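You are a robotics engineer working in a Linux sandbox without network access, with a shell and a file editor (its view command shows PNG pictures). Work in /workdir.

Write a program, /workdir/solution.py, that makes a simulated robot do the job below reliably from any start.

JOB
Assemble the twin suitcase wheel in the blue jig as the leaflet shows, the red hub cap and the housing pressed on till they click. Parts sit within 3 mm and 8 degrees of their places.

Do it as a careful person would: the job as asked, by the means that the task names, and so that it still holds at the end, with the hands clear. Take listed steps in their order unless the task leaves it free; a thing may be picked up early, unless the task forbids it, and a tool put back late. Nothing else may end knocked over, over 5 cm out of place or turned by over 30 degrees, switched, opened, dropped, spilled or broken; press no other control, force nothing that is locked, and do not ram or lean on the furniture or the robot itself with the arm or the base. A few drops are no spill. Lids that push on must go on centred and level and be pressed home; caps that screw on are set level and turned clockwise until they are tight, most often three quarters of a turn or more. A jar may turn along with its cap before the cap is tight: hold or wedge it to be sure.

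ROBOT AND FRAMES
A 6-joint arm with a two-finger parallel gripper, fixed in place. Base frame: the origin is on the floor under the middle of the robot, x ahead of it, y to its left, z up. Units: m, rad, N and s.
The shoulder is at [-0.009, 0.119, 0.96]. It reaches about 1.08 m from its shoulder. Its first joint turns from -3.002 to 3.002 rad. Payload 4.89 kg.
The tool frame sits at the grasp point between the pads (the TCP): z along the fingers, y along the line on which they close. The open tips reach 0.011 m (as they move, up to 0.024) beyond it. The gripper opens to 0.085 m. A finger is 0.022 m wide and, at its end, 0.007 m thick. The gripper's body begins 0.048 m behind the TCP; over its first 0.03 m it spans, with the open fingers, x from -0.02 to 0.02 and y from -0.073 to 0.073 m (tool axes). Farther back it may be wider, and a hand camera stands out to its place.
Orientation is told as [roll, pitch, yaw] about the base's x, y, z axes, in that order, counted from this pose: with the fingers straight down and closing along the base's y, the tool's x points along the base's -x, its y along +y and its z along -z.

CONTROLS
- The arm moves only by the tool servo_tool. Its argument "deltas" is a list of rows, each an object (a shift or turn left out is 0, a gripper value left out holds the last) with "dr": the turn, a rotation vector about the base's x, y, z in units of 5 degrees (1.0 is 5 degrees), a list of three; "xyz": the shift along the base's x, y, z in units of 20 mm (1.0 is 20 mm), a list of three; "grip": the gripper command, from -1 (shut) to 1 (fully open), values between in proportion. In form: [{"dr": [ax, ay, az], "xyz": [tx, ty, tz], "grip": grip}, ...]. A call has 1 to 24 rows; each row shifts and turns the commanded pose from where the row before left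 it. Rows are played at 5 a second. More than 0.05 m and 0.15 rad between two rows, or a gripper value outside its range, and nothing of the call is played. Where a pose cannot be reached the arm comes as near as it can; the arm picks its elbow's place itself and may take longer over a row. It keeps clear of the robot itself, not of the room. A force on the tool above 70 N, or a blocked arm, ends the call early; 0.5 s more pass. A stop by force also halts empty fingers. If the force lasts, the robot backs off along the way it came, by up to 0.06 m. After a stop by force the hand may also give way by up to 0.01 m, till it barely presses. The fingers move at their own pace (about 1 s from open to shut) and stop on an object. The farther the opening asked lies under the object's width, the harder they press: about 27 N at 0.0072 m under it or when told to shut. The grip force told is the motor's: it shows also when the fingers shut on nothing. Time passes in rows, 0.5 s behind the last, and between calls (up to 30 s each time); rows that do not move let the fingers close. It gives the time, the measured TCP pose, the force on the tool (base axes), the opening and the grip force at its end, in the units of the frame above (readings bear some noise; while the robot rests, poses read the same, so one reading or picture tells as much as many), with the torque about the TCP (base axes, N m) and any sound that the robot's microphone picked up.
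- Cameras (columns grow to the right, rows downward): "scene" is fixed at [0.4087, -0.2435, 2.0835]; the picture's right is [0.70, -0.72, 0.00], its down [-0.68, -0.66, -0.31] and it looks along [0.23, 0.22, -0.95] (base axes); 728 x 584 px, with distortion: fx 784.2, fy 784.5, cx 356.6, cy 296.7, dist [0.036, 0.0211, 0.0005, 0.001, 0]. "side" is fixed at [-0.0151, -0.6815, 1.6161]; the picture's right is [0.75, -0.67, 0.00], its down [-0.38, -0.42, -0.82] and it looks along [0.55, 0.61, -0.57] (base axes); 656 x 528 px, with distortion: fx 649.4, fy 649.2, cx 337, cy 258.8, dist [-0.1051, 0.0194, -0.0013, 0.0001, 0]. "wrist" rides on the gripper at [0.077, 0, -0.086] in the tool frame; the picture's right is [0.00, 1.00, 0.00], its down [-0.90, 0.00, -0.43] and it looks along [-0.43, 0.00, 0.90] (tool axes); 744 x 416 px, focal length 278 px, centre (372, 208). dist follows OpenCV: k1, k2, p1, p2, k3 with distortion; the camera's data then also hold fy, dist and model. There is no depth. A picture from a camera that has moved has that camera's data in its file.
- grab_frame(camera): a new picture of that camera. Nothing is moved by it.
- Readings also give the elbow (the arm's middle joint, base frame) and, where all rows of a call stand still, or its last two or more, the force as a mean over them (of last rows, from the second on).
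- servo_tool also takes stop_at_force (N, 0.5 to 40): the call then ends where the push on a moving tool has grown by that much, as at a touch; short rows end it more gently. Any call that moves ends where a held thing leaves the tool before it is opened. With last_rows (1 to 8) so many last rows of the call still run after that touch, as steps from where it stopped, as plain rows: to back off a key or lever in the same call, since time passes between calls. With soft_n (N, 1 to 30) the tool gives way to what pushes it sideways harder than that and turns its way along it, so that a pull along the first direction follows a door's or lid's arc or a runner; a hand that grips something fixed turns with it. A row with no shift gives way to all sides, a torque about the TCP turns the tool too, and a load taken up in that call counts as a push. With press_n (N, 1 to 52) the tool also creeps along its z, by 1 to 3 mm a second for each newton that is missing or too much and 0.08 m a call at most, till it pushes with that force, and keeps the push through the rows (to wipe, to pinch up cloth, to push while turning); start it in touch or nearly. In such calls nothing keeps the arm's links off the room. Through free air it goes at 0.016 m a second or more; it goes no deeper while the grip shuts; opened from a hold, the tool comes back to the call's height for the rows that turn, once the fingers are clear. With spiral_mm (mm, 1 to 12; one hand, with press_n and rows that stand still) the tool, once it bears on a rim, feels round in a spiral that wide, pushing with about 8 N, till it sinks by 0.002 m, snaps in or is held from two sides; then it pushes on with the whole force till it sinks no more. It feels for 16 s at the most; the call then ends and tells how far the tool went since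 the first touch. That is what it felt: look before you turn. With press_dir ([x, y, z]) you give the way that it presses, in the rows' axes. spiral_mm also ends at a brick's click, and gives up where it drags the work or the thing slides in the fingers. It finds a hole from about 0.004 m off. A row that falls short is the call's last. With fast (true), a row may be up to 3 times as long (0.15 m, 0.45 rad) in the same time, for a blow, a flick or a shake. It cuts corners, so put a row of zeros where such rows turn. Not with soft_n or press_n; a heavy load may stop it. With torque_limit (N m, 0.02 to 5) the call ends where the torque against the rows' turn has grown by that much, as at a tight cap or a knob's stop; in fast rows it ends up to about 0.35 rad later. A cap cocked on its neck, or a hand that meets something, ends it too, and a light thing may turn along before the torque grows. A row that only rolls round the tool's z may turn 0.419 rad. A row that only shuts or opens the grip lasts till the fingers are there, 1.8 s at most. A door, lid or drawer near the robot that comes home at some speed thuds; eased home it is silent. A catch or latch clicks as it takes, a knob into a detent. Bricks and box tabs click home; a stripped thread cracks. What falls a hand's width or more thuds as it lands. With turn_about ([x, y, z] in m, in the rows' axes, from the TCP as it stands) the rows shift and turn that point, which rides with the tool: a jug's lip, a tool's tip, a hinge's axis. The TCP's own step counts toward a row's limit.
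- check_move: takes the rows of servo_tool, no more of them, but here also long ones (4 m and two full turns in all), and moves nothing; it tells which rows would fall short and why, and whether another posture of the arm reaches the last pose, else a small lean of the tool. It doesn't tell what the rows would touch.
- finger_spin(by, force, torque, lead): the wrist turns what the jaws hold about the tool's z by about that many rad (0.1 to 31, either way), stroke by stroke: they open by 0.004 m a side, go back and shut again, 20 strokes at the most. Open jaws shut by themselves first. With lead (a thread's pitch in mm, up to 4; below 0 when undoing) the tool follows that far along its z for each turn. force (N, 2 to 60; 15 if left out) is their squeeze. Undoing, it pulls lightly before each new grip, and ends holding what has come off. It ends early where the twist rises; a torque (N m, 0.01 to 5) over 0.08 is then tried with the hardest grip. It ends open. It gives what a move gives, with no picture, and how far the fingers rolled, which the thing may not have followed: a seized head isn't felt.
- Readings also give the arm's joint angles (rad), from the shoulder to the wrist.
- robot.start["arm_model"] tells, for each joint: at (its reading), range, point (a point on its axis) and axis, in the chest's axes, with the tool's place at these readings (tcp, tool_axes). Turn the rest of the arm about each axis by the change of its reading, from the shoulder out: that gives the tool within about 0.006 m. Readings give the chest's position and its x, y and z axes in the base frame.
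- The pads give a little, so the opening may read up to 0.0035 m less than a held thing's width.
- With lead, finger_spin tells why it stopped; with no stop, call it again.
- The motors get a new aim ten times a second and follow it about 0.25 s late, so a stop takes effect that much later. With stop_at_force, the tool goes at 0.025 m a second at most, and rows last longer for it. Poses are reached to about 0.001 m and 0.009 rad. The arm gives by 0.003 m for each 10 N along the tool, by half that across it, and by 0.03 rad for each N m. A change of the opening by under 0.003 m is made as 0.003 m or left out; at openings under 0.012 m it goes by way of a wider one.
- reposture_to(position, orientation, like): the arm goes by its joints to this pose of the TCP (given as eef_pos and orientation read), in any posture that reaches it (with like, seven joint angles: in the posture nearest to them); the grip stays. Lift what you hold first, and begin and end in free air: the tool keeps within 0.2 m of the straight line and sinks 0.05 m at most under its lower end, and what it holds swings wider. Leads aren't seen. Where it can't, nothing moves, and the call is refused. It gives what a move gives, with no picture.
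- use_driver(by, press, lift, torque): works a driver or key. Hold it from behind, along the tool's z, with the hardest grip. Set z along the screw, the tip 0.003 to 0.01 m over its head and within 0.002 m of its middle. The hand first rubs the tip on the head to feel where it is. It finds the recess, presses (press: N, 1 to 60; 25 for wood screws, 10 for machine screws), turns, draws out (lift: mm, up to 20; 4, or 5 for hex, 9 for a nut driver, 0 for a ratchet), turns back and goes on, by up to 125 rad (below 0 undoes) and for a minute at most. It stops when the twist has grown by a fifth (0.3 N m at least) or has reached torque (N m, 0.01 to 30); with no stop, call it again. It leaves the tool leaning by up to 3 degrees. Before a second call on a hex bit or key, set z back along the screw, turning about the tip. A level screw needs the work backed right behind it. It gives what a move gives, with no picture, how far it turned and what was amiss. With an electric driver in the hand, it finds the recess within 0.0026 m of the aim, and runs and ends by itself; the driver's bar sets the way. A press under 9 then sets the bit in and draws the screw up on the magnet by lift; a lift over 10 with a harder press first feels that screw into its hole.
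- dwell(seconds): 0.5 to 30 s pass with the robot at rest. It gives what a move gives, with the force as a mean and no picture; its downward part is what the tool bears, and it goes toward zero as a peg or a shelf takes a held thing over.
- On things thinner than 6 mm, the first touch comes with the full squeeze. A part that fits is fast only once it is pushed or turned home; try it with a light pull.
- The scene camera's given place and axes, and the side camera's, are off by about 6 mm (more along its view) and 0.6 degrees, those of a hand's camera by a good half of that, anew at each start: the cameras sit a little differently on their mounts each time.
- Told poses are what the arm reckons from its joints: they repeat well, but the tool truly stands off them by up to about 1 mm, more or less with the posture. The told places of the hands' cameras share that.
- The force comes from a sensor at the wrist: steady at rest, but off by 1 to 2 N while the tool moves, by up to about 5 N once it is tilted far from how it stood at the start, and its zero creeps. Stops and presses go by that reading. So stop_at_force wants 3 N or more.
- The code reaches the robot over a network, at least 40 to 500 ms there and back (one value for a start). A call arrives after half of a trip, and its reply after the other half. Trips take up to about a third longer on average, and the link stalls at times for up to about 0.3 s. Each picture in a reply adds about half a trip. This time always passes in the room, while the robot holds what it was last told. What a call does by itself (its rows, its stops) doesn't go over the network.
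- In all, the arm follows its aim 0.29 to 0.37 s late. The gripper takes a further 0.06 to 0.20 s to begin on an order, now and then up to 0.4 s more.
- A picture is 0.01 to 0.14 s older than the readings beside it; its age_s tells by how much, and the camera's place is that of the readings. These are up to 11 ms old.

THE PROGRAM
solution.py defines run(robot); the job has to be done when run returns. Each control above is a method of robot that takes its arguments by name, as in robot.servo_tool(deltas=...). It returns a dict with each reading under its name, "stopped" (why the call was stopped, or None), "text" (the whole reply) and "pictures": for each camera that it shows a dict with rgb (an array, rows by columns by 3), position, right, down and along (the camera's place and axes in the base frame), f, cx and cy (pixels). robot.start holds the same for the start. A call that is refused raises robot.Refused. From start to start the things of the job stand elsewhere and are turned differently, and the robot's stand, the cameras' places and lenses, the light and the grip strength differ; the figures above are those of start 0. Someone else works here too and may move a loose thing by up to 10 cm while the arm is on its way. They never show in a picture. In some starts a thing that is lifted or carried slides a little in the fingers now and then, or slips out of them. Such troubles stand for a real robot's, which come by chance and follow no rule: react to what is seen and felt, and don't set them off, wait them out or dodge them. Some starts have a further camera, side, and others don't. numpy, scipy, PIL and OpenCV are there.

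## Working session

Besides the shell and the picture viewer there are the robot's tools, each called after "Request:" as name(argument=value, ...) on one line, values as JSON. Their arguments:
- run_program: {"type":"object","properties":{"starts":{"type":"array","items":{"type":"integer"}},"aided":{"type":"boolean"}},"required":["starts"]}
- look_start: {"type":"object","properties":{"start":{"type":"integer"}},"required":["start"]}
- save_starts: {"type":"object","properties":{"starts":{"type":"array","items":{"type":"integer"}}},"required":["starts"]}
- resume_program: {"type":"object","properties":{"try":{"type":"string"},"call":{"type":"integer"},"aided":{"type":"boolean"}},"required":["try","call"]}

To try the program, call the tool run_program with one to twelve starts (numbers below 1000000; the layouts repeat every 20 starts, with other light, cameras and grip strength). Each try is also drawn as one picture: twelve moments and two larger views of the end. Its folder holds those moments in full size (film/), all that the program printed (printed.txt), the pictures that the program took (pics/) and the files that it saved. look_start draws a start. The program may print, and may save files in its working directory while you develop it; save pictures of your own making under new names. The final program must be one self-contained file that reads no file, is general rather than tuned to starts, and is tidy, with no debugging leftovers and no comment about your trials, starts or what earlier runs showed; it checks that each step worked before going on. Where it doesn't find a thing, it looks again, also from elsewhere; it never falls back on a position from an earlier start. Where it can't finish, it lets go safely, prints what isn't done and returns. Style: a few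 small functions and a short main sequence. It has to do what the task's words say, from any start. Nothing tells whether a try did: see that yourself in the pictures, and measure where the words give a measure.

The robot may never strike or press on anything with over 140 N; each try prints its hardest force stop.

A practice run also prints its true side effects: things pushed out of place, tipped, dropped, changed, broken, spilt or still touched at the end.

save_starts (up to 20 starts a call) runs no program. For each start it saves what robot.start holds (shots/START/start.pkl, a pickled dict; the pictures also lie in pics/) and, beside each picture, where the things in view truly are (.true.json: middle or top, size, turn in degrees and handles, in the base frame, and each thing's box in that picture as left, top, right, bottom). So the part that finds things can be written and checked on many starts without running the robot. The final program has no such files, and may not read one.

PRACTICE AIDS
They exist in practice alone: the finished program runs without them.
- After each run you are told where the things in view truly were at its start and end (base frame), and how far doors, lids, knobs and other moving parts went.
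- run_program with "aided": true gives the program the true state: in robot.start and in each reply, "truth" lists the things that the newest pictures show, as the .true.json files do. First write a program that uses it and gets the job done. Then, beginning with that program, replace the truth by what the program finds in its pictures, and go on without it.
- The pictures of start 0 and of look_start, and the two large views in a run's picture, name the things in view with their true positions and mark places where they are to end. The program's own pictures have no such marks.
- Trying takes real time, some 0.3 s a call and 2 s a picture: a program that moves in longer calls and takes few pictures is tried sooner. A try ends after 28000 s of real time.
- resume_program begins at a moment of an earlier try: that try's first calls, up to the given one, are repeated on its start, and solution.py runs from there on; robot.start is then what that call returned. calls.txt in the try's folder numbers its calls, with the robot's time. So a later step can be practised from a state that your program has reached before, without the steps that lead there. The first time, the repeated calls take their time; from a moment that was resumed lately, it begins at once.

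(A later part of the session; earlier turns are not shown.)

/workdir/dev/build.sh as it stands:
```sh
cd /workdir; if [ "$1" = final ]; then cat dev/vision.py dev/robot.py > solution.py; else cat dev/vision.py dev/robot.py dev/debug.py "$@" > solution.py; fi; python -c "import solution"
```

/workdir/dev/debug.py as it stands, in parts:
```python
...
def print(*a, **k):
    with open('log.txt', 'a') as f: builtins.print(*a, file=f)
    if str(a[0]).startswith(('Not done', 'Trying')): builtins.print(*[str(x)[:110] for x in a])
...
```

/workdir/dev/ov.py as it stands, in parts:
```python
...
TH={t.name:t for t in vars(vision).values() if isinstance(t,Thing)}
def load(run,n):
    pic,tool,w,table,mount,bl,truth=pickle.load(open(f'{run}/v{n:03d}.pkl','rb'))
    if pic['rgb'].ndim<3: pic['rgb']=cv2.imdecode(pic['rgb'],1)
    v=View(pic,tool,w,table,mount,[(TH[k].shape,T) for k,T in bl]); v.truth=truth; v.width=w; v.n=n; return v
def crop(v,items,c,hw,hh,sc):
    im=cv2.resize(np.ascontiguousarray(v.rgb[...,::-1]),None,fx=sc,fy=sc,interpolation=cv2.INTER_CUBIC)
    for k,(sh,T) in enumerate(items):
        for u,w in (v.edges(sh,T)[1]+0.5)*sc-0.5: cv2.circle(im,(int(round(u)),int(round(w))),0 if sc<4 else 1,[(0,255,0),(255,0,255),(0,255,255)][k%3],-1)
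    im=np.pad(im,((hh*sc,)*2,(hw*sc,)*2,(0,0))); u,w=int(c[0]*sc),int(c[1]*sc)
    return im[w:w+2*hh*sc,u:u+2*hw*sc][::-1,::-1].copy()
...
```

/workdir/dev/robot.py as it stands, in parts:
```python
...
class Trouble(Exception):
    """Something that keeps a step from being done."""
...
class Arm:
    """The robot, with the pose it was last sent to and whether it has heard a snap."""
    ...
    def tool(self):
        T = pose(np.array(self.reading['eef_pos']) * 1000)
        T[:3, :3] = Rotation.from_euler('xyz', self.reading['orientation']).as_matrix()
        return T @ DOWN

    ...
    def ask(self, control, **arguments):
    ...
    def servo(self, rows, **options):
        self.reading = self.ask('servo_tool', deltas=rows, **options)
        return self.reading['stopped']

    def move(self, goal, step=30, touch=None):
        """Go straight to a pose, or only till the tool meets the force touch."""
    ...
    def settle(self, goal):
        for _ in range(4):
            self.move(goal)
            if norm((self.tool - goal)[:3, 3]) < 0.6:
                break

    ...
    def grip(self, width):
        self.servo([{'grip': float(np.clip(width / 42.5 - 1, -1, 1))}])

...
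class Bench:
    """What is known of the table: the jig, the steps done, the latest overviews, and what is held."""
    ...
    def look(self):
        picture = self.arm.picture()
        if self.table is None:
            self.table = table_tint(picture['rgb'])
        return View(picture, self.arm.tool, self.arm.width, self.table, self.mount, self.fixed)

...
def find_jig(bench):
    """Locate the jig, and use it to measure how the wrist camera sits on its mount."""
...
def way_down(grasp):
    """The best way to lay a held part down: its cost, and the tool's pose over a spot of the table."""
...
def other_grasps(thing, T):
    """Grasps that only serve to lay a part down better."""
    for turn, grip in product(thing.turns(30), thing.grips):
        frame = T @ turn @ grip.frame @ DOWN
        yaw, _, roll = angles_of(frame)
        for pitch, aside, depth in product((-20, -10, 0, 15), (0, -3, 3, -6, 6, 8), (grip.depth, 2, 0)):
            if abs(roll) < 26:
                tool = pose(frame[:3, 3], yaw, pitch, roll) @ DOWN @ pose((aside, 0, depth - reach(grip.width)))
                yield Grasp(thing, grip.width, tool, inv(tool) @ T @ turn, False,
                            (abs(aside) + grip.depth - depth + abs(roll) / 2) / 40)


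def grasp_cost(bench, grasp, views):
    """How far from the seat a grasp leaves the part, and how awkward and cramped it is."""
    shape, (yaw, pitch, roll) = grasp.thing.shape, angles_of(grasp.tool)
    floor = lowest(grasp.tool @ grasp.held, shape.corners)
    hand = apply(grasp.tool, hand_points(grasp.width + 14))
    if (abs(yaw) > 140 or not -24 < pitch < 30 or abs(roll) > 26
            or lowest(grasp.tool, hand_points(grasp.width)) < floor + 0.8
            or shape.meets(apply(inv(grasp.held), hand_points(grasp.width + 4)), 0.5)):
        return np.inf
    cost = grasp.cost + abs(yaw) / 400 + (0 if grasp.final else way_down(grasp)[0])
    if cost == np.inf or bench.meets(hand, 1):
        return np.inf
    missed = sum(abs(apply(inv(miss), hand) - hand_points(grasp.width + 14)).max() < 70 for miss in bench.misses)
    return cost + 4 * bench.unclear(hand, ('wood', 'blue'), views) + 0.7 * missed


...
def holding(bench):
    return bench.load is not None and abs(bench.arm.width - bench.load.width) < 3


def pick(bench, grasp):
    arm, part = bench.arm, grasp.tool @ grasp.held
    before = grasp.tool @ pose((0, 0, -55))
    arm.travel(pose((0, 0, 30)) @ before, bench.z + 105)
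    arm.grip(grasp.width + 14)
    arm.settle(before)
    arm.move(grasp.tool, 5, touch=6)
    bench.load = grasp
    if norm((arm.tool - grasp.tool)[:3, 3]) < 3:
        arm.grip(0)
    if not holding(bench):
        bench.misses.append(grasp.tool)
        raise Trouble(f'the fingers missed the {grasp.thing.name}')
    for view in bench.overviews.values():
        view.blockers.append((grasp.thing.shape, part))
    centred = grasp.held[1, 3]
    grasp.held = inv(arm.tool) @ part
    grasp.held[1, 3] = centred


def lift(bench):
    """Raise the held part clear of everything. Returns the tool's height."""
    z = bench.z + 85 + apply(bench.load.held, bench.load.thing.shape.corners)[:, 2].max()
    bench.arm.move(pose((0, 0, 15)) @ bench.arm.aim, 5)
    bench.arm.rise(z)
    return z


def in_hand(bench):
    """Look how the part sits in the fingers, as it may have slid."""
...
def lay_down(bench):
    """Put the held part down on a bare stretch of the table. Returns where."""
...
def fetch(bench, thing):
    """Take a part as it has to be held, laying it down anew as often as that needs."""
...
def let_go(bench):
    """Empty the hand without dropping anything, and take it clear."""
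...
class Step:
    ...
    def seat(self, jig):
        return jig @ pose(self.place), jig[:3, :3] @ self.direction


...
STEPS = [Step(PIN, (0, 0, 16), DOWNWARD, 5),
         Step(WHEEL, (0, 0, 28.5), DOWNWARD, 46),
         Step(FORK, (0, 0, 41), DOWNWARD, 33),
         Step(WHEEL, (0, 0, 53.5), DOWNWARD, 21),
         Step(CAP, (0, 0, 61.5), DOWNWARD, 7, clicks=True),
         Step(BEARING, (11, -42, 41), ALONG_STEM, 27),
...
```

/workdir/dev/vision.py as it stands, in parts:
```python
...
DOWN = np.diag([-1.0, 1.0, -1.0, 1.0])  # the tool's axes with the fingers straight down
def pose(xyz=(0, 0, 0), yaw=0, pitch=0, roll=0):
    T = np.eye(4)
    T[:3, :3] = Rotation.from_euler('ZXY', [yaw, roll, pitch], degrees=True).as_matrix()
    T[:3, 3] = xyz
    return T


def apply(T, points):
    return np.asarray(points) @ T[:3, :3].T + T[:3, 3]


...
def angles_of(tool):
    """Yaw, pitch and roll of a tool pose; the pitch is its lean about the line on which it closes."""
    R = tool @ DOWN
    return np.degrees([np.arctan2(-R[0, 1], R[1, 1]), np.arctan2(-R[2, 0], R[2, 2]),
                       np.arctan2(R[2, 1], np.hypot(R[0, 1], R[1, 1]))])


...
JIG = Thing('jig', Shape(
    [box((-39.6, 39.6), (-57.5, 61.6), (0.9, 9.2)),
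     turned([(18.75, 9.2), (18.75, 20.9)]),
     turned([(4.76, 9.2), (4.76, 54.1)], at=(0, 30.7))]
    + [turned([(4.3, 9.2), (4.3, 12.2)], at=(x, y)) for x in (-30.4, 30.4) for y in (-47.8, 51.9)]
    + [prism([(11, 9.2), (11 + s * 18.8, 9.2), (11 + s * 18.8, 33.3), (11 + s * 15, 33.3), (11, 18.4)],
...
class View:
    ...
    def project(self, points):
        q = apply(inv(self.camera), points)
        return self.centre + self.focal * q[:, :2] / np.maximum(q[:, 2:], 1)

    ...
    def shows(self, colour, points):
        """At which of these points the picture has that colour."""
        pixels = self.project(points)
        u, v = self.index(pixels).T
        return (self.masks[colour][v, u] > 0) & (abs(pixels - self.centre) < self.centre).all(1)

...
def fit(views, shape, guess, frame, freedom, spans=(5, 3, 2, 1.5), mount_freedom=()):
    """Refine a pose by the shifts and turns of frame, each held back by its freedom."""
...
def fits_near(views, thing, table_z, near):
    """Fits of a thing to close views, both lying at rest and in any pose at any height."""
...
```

```bash
cd /workdir && python - <<'E'
s=open('dev/robot.py').read()
def rep(a,b):
    global s
    assert s.count(a)==1,(s.count(a),a); s=s.replace(a,b)
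rep("""    cost = grasp.cost + abs(yaw) / 400 + (0 if grasp.final else way_down(grasp)[0])
""","""    cost = grasp.cost + abs(yaw) / 400 + abs(roll) / 50 + (0 if grasp.final else way_down(grasp)[0])
""")
rep("(abs(aside) + grip.depth - depth + abs(roll) / 2) / 40)","(abs(aside) + grip.depth - depth) / 40)")
rep("""    arm.settle(before)
    arm.move(grasp.tool, 5, touch=6)
    bench.load = grasp
    if norm((arm.tool - grasp.tool)[:3, 3]) < 3:
        arm.grip(0)
    if not holding(bench):
        bench.misses.append(grasp.tool)
        raise Trouble(f'the fingers missed the {grasp.thing.name}')
""","""    arm.settle(before)
    bench.load = grasp
    missed_here = any(norm((miss - grasp.tool)[:3, 3]) < 20 for miss in bench.misses)
    if missed_here or fit([bench.look()], grasp.thing.shape, part, part, (1, 1, 1, 0, 0, 0), (3, 2, 1.5)).quality > 0.4:
        arm.move(grasp.tool, 5, touch=6)
    if norm((arm.tool - grasp.tool)[:3, 3]) < 3:
        arm.grip(0)
    if not holding(bench):
        bench.misses.append(grasp.tool)
        raise Trouble(f'the {grasp.thing.name} has moved or was missed')
""")
open('dev/robot.py','w').write(s)
E
cat > dev/exp_rec.py <<'E'

def _drop(bench, step, rng):
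    arm = bench.arm; seat, way = step.seat(bench.jig); z = lift(bench)
    goal = pose(-(step.depth + 6) * way) @ seat @ inv(bench.load.held); goal[2, 3] = z
    f = rng.uniform(0.1, 0.9); a0, a1 = angles_of(arm.aim), angles_of(goal)
    d = goal[:3, 3] - arm.aim[:3, 3]
    arm.move(pose(arm.aim[:3, 3] + f * d, *(a0 + f * (a1 - a0))) @ DOWN)
    u = d / norm(d) * rng.uniform(0, 0.8); w = bench.load.width + 6
    arm.servo([{'xyz': u.tolist(), 'grip': w / 42.5 - 1}] * 3); arm.aim = arm.tool
    arm.ask('dwell', seconds=1); bench.load = None

def run(robot):
    rng = np.random.default_rng(int(robot.start['pictures']['wrist']['rgb'].sum()) % 99973)
    bench = Bench(Arm(robot)); find_jig(bench)
    for step in [STEPS[i] for i in ORDER]:
        thing = step.thing; left = DROPS; fails = 0; print('=====', thing.name)
        while fails < 5:
            try:
                fetch(bench, thing)
                if left < DROPS: print('RESULT', thing.name, 'recovered, fails', fails)
                if not left:
                    lay_down(bench); bench.overviews.clear(); break
                lift(bench); in_hand(bench)
                _drop(bench, step, rng); left -= 1; fails = 0; print('DROP', thing.name)
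                let_go(bench); bench.overviews.clear()
            except Trouble as t:
                print('trouble:', t); fails += 1 + 5 * isinstance(t, Missing)
                let_go(bench); bench.overviews.clear()
        else: print('RESULT', thing.name, 'FAILED')
ORDER, DROPS = (0, 1, 2, 4, 5, 6), 1
E
sh dev/build.sh dev/exp_rec.py
```

```text
(no output)
```

Request:
run_program(starts=[102,103], aided=true)

```text
start 102: the program ran to its end; ended at 1489 s after 865 calls; force stops 0; side effects: none; picture: runs/015_start102/film.png
truly, at the start (base frame, m): axle pin middle [0.569, 0.015, 0.766], turned 17.0 degrees; suitcase wheel middle [0.883, 0.072, 0.746], turned 0.0 degrees; suitcase wheel middle [0.636, 0.228, 0.746], turned 5.0 degrees; wheel fork middle [0.832, -0.087, 0.768], turned -6.0 degrees; thrust bearing middle [0.752, -0.073, 0.763], turned -6.0 degrees; hub cap middle [0.905, -0.065, 0.746], turned 28.0 degrees; wheel housing middle [0.633, -0.036, 0.76], turned -17.0 degrees; roll of webbing middle [0.64, 0.555, 0.75], turned -90.0 degrees
truly, at the end (base frame, m): axle pin middle [0.605, 0.131, 0.748], turned 178.0 degrees; suitcase wheel middle [0.655, 0.309, 0.746], turned 15.0 degrees; suitcase wheel middle [0.636, 0.228, 0.746], turned 5.0 degrees; wheel fork middle [0.733, 0.267, 0.755], turned 2.0 degrees; thrust bearing middle [0.68, 0.159, 0.757], turned -160.0 degrees; hub cap middle [0.605, 0.059, 0.746], turned -83.0 degrees; wheel housing middle [0.605, -0.035, 0.76], turned 180.0 degrees; fork rest middle [0.792, -0.078, 0.751], turned -96.0 degrees
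truly, parts that move: white card box inner wall turns from 90 (shut) to 0 (open) degrees: -0 at the start, -0 to -0 on the way, -0 at the end; white card box wall top turns from 90 (shut) to 0 (open) degrees: -0 at the start, -0 to -0 on the way, -0 at the end; white card box front wall turns from 90 (shut) to 0 (open) degrees: -0 at the start, -0 to -0 on the way, -0 at the end; white card box right front ear turns from 90 (shut) to 0 (open) degrees: -0 at the start, -0 to -0 on the way, -0 at the end; white card box left front ear turns from 90 (shut) to 0 (open) degrees: -0 at the start, -0 to -0 on the way, -0 at the end; white card box left side turns from 90 (shut) to 0 (open) degrees: 0 at the start, 0 to 0 on the way, 0 at the end

start 103: the program ran to its end; ended at 1997 s after 1018 calls; force stops 0; side effects: none; picture: runs/015_start103/film.png
truly, at the start (base frame, m): axle pin middle [0.495, 0.05, 0.766], turned 99.0 degrees; suitcase wheel middle [0.599, 0.246, 0.746], turned 8.0 degrees; suitcase wheel middle [0.8, 0.266, 0.746], turned -143.0 degrees; wheel fork middle [0.799, -0.132, 0.768], turned 14.0 degrees; thrust bearing middle [0.719, -0.148, 0.763], turned 14.0 degrees; hub cap middle [0.819, 0.0, 0.746], turned 30.0 degrees; wheel housing middle [0.573, -0.009, 0.76], turned 12.0 degrees; fork rest middle [0.757, -0.138, 0.751], turned -76.0 degrees
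truly, at the end (base frame, m): axle pin middle [0.554, 0.158, 0.748], turned 166.0 degrees; suitcase wheel middle [0.605, 0.26, 0.746], turned -68.0 degrees; suitcase wheel middle [0.782, 0.074, 0.752], turned -26.0 degrees; wheel fork middle [0.664, 0.183, 0.755], turned 142.0 degrees; thrust bearing middle [0.555, -0.089, 0.757], turned 160.0 degrees; hub cap middle [0.68, 0.286, 0.746], turned -46.0 degrees; wheel housing middle [0.603, 0.054, 0.76], turned 160.0 degrees; fork rest middle [0.758, -0.138, 0.751], turned -76.0 degrees; leaflet middle [0.988, 0.009, 0.873], turned -92.0 degrees
truly, parts that move: stapler arm turns from 0 (shut) to 9 (open) degrees: -0 at the start, -0 to -0 on the way, -0 at the end; white card box inner wall turns from 90 (shut) to 0 (open) degrees: -0 at the start, -0 to -0 on the way, -0 at the end; white card box wall top turns from 90 (shut) to 0 (open) degrees: -0 at the start, -0 to -0 on the way, -0 at the end; white card box right front ear turns from 90 (shut) to 0 (open) degrees: -0 at the start, -0 to -0 on the way, -0 at the end; white card box front wall turns from 90 (shut) to 0 (open) degrees: -0 at the start, -0 to -0 on the way, -0 at the end; white card box left front ear turns from 90 (shut) to 0 (open) degrees: -0 at the start, -0 to -0 on the way, -0 at the end; white card box right side turns from 90 (shut) to 0 (open) degrees: 0 at the start, 0 to 0 on the way, 0 at the end; white card box left side turns from 90 (shut) to 0 (open) degrees: 0 at the start, 0 to 0 on the way, 0 at the end
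```

```bash
cd /workdir && cat > dev/rec.sh <<'E'
# condensed recovery log: only what follows a DROP
for d in "$@"; do echo "== $d"; awk '/^DROP/{p=1} /^=====/{p=0} p||/^trouble|^RESULT|^Trying|left the tool/' $d/log.txt | grep "^MEAS\|^PLAN\|^trouble\|^Trying\|^RESULT\|^DROP\|left the tool" | sed 's/ c=\[/ [/; s/  */ /g; s/\[ /[/g; s/\. / /g; s/\.\]/]/g; s/ F=.*w=/ w=/; s/ [0-9]*s$//' | cut -c1-150; done
E
sh dev/rec.sh runs/015_*
```

```text
== runs/015_start102
DROP axle pin
MEAS v24 axle pin none near [723 78.7 753 ] best q=0.54
MEAS v26 axle pin none near [874.5 67.4 753 ] best q=0.38
MEAS v28 axle pin none near [628.5 218.4 753 ] best q=0.41
MEAS v30 axle pin none near [976.9 23.2 753 ] best q=0.30
MEAS v38 axle pin none near [874.8 79.6 753 ] best q=0.40
MEAS v40 axle pin q=0.58 [728.7 77.3 753.3] ypr=[-82 -1 -86] err=[0.7 0.3 -0.7] tilt=83 low=0.0
PLAN [9 -0 -0] w 8 cost 2.30 down 2.04 [0 13 0] off 0.20
MEAS v43 axle pin none near [604.8 134.2 740.7] best q=0.53
MEAS v49 axle pin none near [873.4 65.8 753 ] best q=0.42
MEAS v51 axle pin none near [630 217.8 753 ] best q=0.38
MEAS v53 axle pin none near [600.8 143.7 746.6] best q=0.49
MEAS v61 axle pin none near [604.4 135.6 753 ] best q=0.52
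MEAS v63 axle pin none near [874.5 79.4 753 ] best q=0.36
MEAS v65 axle pin none near [629.9 218.3 753 ] best q=0.44
MEAS v67 axle pin none near [838.4 -98.3 753 ] best q=0.36
MEAS v69 axle pin none near [719.4 665.5 753 ] best q=0.22
MEAS v71 axle pin none near [976.8 23.4 753 ] best q=0.28
trouble: the axle pin was not found
RESULT axle pin FAILED
DROP wheel
MEAS v85 wheel q=0.90 [831.2 91.6 752.5] ypr=[0 12 -0] err=[0.2 -0.4 0.5] tilt=13 low=1.8
PLAN [0 12 -0] w 49.5 cost 0.26 final
RESULT wheel recovered, fails 0
 do #334 lay_down t=554.5 p=[729.8 308.9 849.1] a=[70.1 -0.2 0.1] w=10.5 ['stopped in row 11: the held thing left the tool']
trouble: stopped in row 11: the held thing left the tool; the commanded pose is now the measured one
MEAS v92 wheel q=0.89 [762.7 262.1 746.9] ypr=[0 -0 -0] err=[-0.3 0.1 0.9] tilt=180 low=0.3
PLAN [0 -0 -0] w 49.5 cost 0.14 final
RESULT wheel recovered, fails 1
DROP fork
MEAS v107 fork q=0.60 [741.2 19.5 755.3] ypr=[-59 -20 -5] err=[0.2 0.5 0.3] tilt=86 low=0.0
PLAN [30 -10 10] w 32 cost 1.34 down 1.03 [-0 -10 10] off 0.00
 do #437 lay_down t=730.6 p=[731.7 79.7 870.7] a=[2.8 -10.2 9.9] w=0.0 ['stopped in row 4: the held thing left the tool']
trouble: stopped in row 4: the held thing left the tool; the commanded pose is now the measured one
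MEAS v118 fork q=0.63 [736.8 -53.4 766 ] ypr=[-96 -90 9] err=[0.8 -0.4 -1 ] tilt=99 low=10.5
PLAN [-96 -20 9] w 7.6 cost 1.88 down 1.17 [-0 50 -5] off 0.15
MEAS v121 fork q=0.65 [739.4 257 755.3] ypr=[-90 -20 -5] err=[0.4 -0 0.3] tilt=86 low=0.0
PLAN [-1 -0 10] w 32 cost 1.31 down 1.00 [-0 0 10] off 0.00
MEAS v124 fork q=0.68 [731.3 290 755.3] ypr=[-19 -20 -5] err=[-0.7 0 0.3] tilt=86 low=0.0
PLAN [-107 -5 20] w 32 cost 0.74 final
RESULT fork recovered, fails 1
DROP hub cap
MEAS v139 hub cap q=0.94 [868 1.3 745.9] ypr=[180 -180 0] err=[-0 0.3 -0.1] tilt=180 low=0.0
PLAN [-0 -20 -0] w 21.5 cost 2.42 down 2.23 [-0 70 -0] off 0.15
MEAS v142 hub cap q=0.78 [657.8 62.2 751.8] ypr=[-20 0 85] err=[-0.2 0.2 0.8] tilt=85 low=0.0
PLAN [71 -20 0] w 21.5 cost 1.63 down 1.22 [0 65 -0] off 0.20
MEAS v145 hub cap q=0.99 [654.5 58.9 746.8] ypr=[-0 0 0] err=[-0.5 -0.1 0.8] tilt=0 low=0.7
PLAN [-0 0 0] w 21.5 cost 0.14 final
RESULT hub cap recovered, fails 0
DROP thrust bearing
MEAS v164 thrust bearing none near [654.6 308.1 750.6] best q=0.39
MEAS v166 thrust bearing none near [627.3 214.2 772.1] best q=0.52
MEAS v168 thrust bearing none near [729.1 544.9 772.1] best q=0.48
MEAS v170 thrust bearing q=0.77 [771.8 11.4 757.8] ypr=[45 -0 0] err=[-0.2 -0.6 0.8] tilt=90 low=0.7
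PLAN [-45 0 0] w 33 cost 0.33 final
RESULT thrust bearing recovered, fails 0
DROP housing
MEAS v189 housing q=0.71 [688.5 15.9 756.4] ypr=[-34 1 -90] err=[-0.5 -0.1 0.4] tilt=0 low=0.3
PLAN [55 -20 0] w 58 cost 1.44 down 1.23 [-0 70 -0] off 0.00
MEAS v192 housing q=0.71 [603.5 -121.9 760.6] ypr=[160 -0 0] err=[-0.5 0.1 0.6] tilt=90 low=0.0
PLAN [70 0 0] w 45 cost 0.85 final
RESULT housing recovered, fails 0
== runs/015_start103
DROP axle pin
MEAS v24 axle pin q=0.69 [504.2 51.2 748.2] ypr=[-87 -180 -81] err=[-0.8 0.2 0.2] tilt=99 low=0.0
PLAN [3 15 0] w 8 cost 2.49 down 2.05 [-0 15 -0] off 0.15
MEAS v27 axle pin none near [554.8 160.7 740.5] best q=0.47
MEAS v33 axle pin none near [795.3 259 752.9] best q=0.41
MEAS v35 axle pin none near [595.3 240 752.9] best q=0.43
MEAS v37 axle pin none near [891.5 -161 752.9] best q=0.35
MEAS v39 axle pin none near [742.1 623.8 752.9] best q=0.25
MEAS v47 axle pin none near [798.7 272.2 752.9] best q=0.39
MEAS v49 axle pin none near [593.1 237.8 752.9] best q=0.46
MEAS v51 axle pin none near [886.3 -151.9 752.9] best q=0.33
MEAS v53 axle pin none near [923.8 231.1 752.9] best q=0.30
MEAS v55 axle pin none near [676.4 614.6 752.9] best q=0.25
MEAS v57 axle pin none near [893.5 203 752.9] best q=0.28
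trouble: the axle pin was not found
RESULT axle pin FAILED
trouble: the wheel has moved or was missed
 do #276 lift t=531.3 p=[799.6 266.5 848.5] a=[0 -0.2 0.2] w=34.0 ['stopped in row 5: the held thing left the tool']
trouble: stopped in row 5: the held thing left the tool; the commanded pose is now the measured one
DROP wheel
MEAS v85 wheel q=0.94 [618.7 152.5 747.3] ypr=[-0 -0 -0] err=[-0.3 0.5 1.3] tilt=0 low=0.8
PLAN [-0 -0 -0] w 49.5 cost 0.11 final
RESULT wheel recovered, fails 0
 do #379 lift t=726.5 p=[803.4 -139.7 861.3] a=[-75.6 0 -0.1] w=0.0 ['stopped in row 4: the held thing left the tool']
trouble: stopped in row 4: the held thing left the tool; the commanded pose is now the measured one
DROP fork
MEAS v111 fork q=0.74 [725.5 -71.8 755.1] ypr=[89 -90 10] err=[-0.5 0.2 0.1] tilt=99 low=0.0
PLAN [89 -20 10] w 7.6 cost 1.99 down 1.17 [-0 50 -5] off 0.15
trouble: the fork has moved or was missed
MEAS v122 fork q=0.73 [725.6 -71.8 755.3] ypr=[89 -89 9] err=[-0.4 0.2 0.3] tilt=99 low=0.0
PLAN [89 -0 9] w 7.6 cost 1.89 down 1.23 [0 69 -5] off 0.15
MEAS v124 fork q=0.69 [674.1 184.1 755.1] ypr=[69 -20 -5] err=[-0.9 0.1 0.1] tilt=86 low=0.0
PLAN [-19 -5 20] w 32 cost 0.48 final
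RESULT fork recovered, fails 1
DROP hub cap
MEAS v139 hub cap q=0.82 [860.5 75.5 751.5] ypr=[114 -176 82] err=[-1.5 -0.5 0.5] tilt=85 low=0.0
PLAN [28 -20 -1] w 21.5 cost 1.84 down 1.36 [-0 70 0] off 0.23
MEAS v142 hub cap q=0.94 [679.8 285.6 745.8] ypr=[-180 -180 0] err=[-0.2 0.6 -0.2] tilt=180 low=0.0
PLAN [0 -20 -0] w 21.5 cost 2.49 down 2.23 [0 70 -0] off 0.15
MEAS v145 hub cap q=0.90 [684.9 280.6 751.2] ypr=[-162 1 90] err=[-0.1 0.6 0.2] tilt=85 low=0.0
PLAN [-71 -10 0] w 21.5 cost 1.94 down 1.40 [-0 70 -0] off 0.15
MEAS v148 hub cap q=0.99 [682.4 284.5 746.3] ypr=[0 0 0] err=[-0.6 0.5 0.3] tilt=0 low=0.3
PLAN [0 0 0] w 21.5 cost 0.11 final
RESULT hub cap recovered, fails 0
 do #714 lift t=1413.2 p=[720.7 -152.1 803.5] a=[-75.5 0.1 0.1] w=0.0 ['stopped in row 4: the held thing left the tool']
trouble: stopped in row 4: the held thing left the tool; the commanded pose is now the measured one
DROP thrust bearing
MEAS v174 thrust bearing q=0.73 [717.5 -60.2 745.8] ypr=[-125 -125 -90] err=[-0.5 0.8 0.8] tilt=0 low=0.3
PLAN [0 -20 -0] w 33 cost 1.47 down 1.23 [-0 70 -0] off 0.12
MEAS v177 thrust bearing q=0.75 [547.7 -179.5 746.1] ypr=[129 129 -90] err=[-0.3 0.5 1.1] tilt=0 low=0.6
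PLAN [-90 -20 -0] w 33 cost 1.62 down 1.23 [-0 70 -0] off 0.12
MEAS v180 thrust bearing q=0.77 [542.8 -181.7 746.4] ypr=[90 90 -90] err=[-0.2 0.3 1.4] tilt=0 low=0.9
PLAN [-90 -20 -0] w 33 cost 1.62 down 1.23 [-0 70 -0] off 0.12
MEAS v183 thrust bearing q=0.76 [553.7 -182.8 746.1] ypr=[-95 -95 -90] err=[-0.3 0.2 1.1] tilt=0 low=0.6
PLAN [-90 -20 0] w 33 cost 1.62 down 1.23 [-0 70 -0] off 0.12
MEAS v186 thrust bearing q=0.76 [555.7 -163.1 757.7] ypr=[-20 0 -0] err=[-0.3 0.9 0.7] tilt=90 low=0.7
PLAN [-110 -0 -0] w 33 cost 0.53 final
RESULT thrust bearing recovered, fails 0
DROP housing
MEAS v205 housing q=0.87 [801.7 -39.3 756.5] ypr=[125 131 -90] err=[-0.3 0.7 0.5] tilt=0 low=0.5
PLAN [-95 -20 -0] w 58 cost 1.79 down 1.23 [-0 70 -0] off 0.00
MEAS v208 housing q=0.75 [577.7 30.6 760.5] ypr=[160 -0 0] err=[-0.3 0.6 0.5] tilt=90 low=0.0
PLAN [70 0 0] w 45 cost 0.21 final
RESULT housing recovered, fails 0
```

```bash
cd /workdir && cat > dev/show.py <<'E'
"""show.py THING hw hh sc run:n ... : crops round the true place with the best fits of measure-like search"""
import sys; sys.path.insert(0,'/workdir/dev')
from ov import *
np.set_printoptions(precision=1,suppress=True,linewidth=200)
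TN={'wheel':'suitcase wheel','fork':'wheel fork','housing':'wheel housing'}
th=TH[sys.argv[1]]; hw,hh,sc=map(int,sys.argv[2:5]); cols=[]
for spec in sys.argv[5:]:
    r,n=spec.split(':'); n=int(n); run=sorted(glob.glob(f'/workdir/runs/*{r}'))[-1]; vs=[load(run,n-1),load(run,n)]
    z=[T for s,T in vs[0].blockers if s is JIG.shape][0][2,3]
    ts=[np.array(t['centre'])*1000 for t in vs[1].truth or [] if t['name']==TN.get(th.name,th.name)] or [np.r_[vs[1].tool[:2,3]+(20,0),z]]
    c=min(ts,key=lambda c:norm(c[:2]-vs[1].tool[:2,3]))
    res=sorted([(tr*f.evidence*np.mean([v.shows(rest.colour,apply(f.pose,rest.spots)) for v in vs])**.5,f.quality,f.pose) for rest,tr,f in fits_near(vs,th,z,c)],key=lambda r:-r[0])
    print(spec,[(round(e),round(float(q),2),angles_of(T@DOWN).round().tolist()) for e,q,T in res[:4]])
    for v in vs: cols.append(np.vstack([crop(v,it,v.project([c])[0],hw,hh,sc) for it in ([],[(th.shape,res[0][2])] if res else [])]))
cv2.imwrite('/workdir/view/a.png',np.hstack(cols))
E
python dev/show.py 'axle pin' 48 48 3 102:43 103:27 103:24; grep -A40 "^DROP thrust" runs/015_start103/log.txt | grep "lay_down\|release\|pick {'grip': 0" | cut -c1-170 | head -14;  grep -B4 "fork has moved" runs/015_start103/log.txt | cut -c1-200
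```

```text
102:43 [(31, 0.53, [0.0, -178.0, -82.0]), (29, 0.53, [0.0, -178.0, -82.0]), (28, 0.52, [0.0, -178.0, -82.0]), (27, 0.49, [-2.0, -180.0, -81.0])]
103:27 [(18, 0.47, [-19.0, 178.0, -73.0]), (17, 0.46, [-19.0, 178.0, -73.0]), (15, 0.42, [-19.0, -180.0, -81.0]), (15, 0.45, [-19.0, 178.0, -73.0])]
103:24 [(120, 0.69, [-87.0, -180.0, -81.0]), (117, 0.68, [-87.0, -180.0, -81.0]), (102, 0.7, [-90.0, 177.0, -81.0]), (102, 0.7, [-90.0, 177.0, -81.0])]
  do #794 pick {'grip': 0} t=1553.9 p=[709.  -60.4 767.9] a=[ -0.2 -20.3   0.1] F=[-0.6, 0.4, 1.6] w=34.0 
  mv #797 lay_down  t=1561.9 p=[ 562.5 -143.   860. ] a=[70.1 26.1  0.2] F=[0.0, 0.2, -1.7] w=34.0 
  mv #798 lay_down  t=1564.0 p=[ 561.9 -143.1  859.3] a=[69.8 69.9 -0. ] F=[-2.0, -0.1, -2.7] w=34.0 
  mv #799 lay_down  t=1565.9 p=[ 562.7 -142.8  787.5] a=[70.2 68.3  0.1] F=[-2.7, -1.4, 5.9] w=34.0 
  do #800 lay_down {'stop_at_force': 4} t=1567.3 p=[ 563.1 -142.6  786.3] a=[70.5 67.7  0.2] F=[-1.9, -0.9, -1.7] w=34.0 ['stopped in row 3: FS']
  do #801 release {'grip': 47} t=1568.6 p=[ 563.  -142.7  786.4] a=[70.5 67.7  0.2] F=[-2.1, -0.5, -1.8] w=46.7 
  mv #802 lay_down  t=1570.3 p=[ 570.5 -121.2  796.4] a=[70.3 67.7  0.2] F=[-2.0, -0.6, -2.4] w=46.7 
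  mv #455 pick  t=893.1 p=[ 743.6 -116.   824.5] a=[ 89.5 -20.2  10.1] F=[0.4, -0.5, -0.3] w=22.0 
  mv #456 pick  t=894.2 p=[ 744.3 -115.5  824.6] a=[ 89.5 -19.8   9.8] F=[0.2, -0.2, -0.4] w=22.0 
FIT pick v112 fork q=0.58 moved=[-1.1 -0.2 -1.2][ 0. -0.  0.] c=[725.5 -70.6 754. ] ypr=[ 89. -90.  10.] err=[-0.5  1.4 -1. ] tilt=99
  do #459 pick {'stop_at_force': 6} t=899.2 p=[736.4 -98.3 780.3] a=[ 89.  -19.9   9.8] F=[0.0, -0.5, 1.9] w=22.0 ['stopped in row 11: FS']
trouble: the fork has moved or was missed
```

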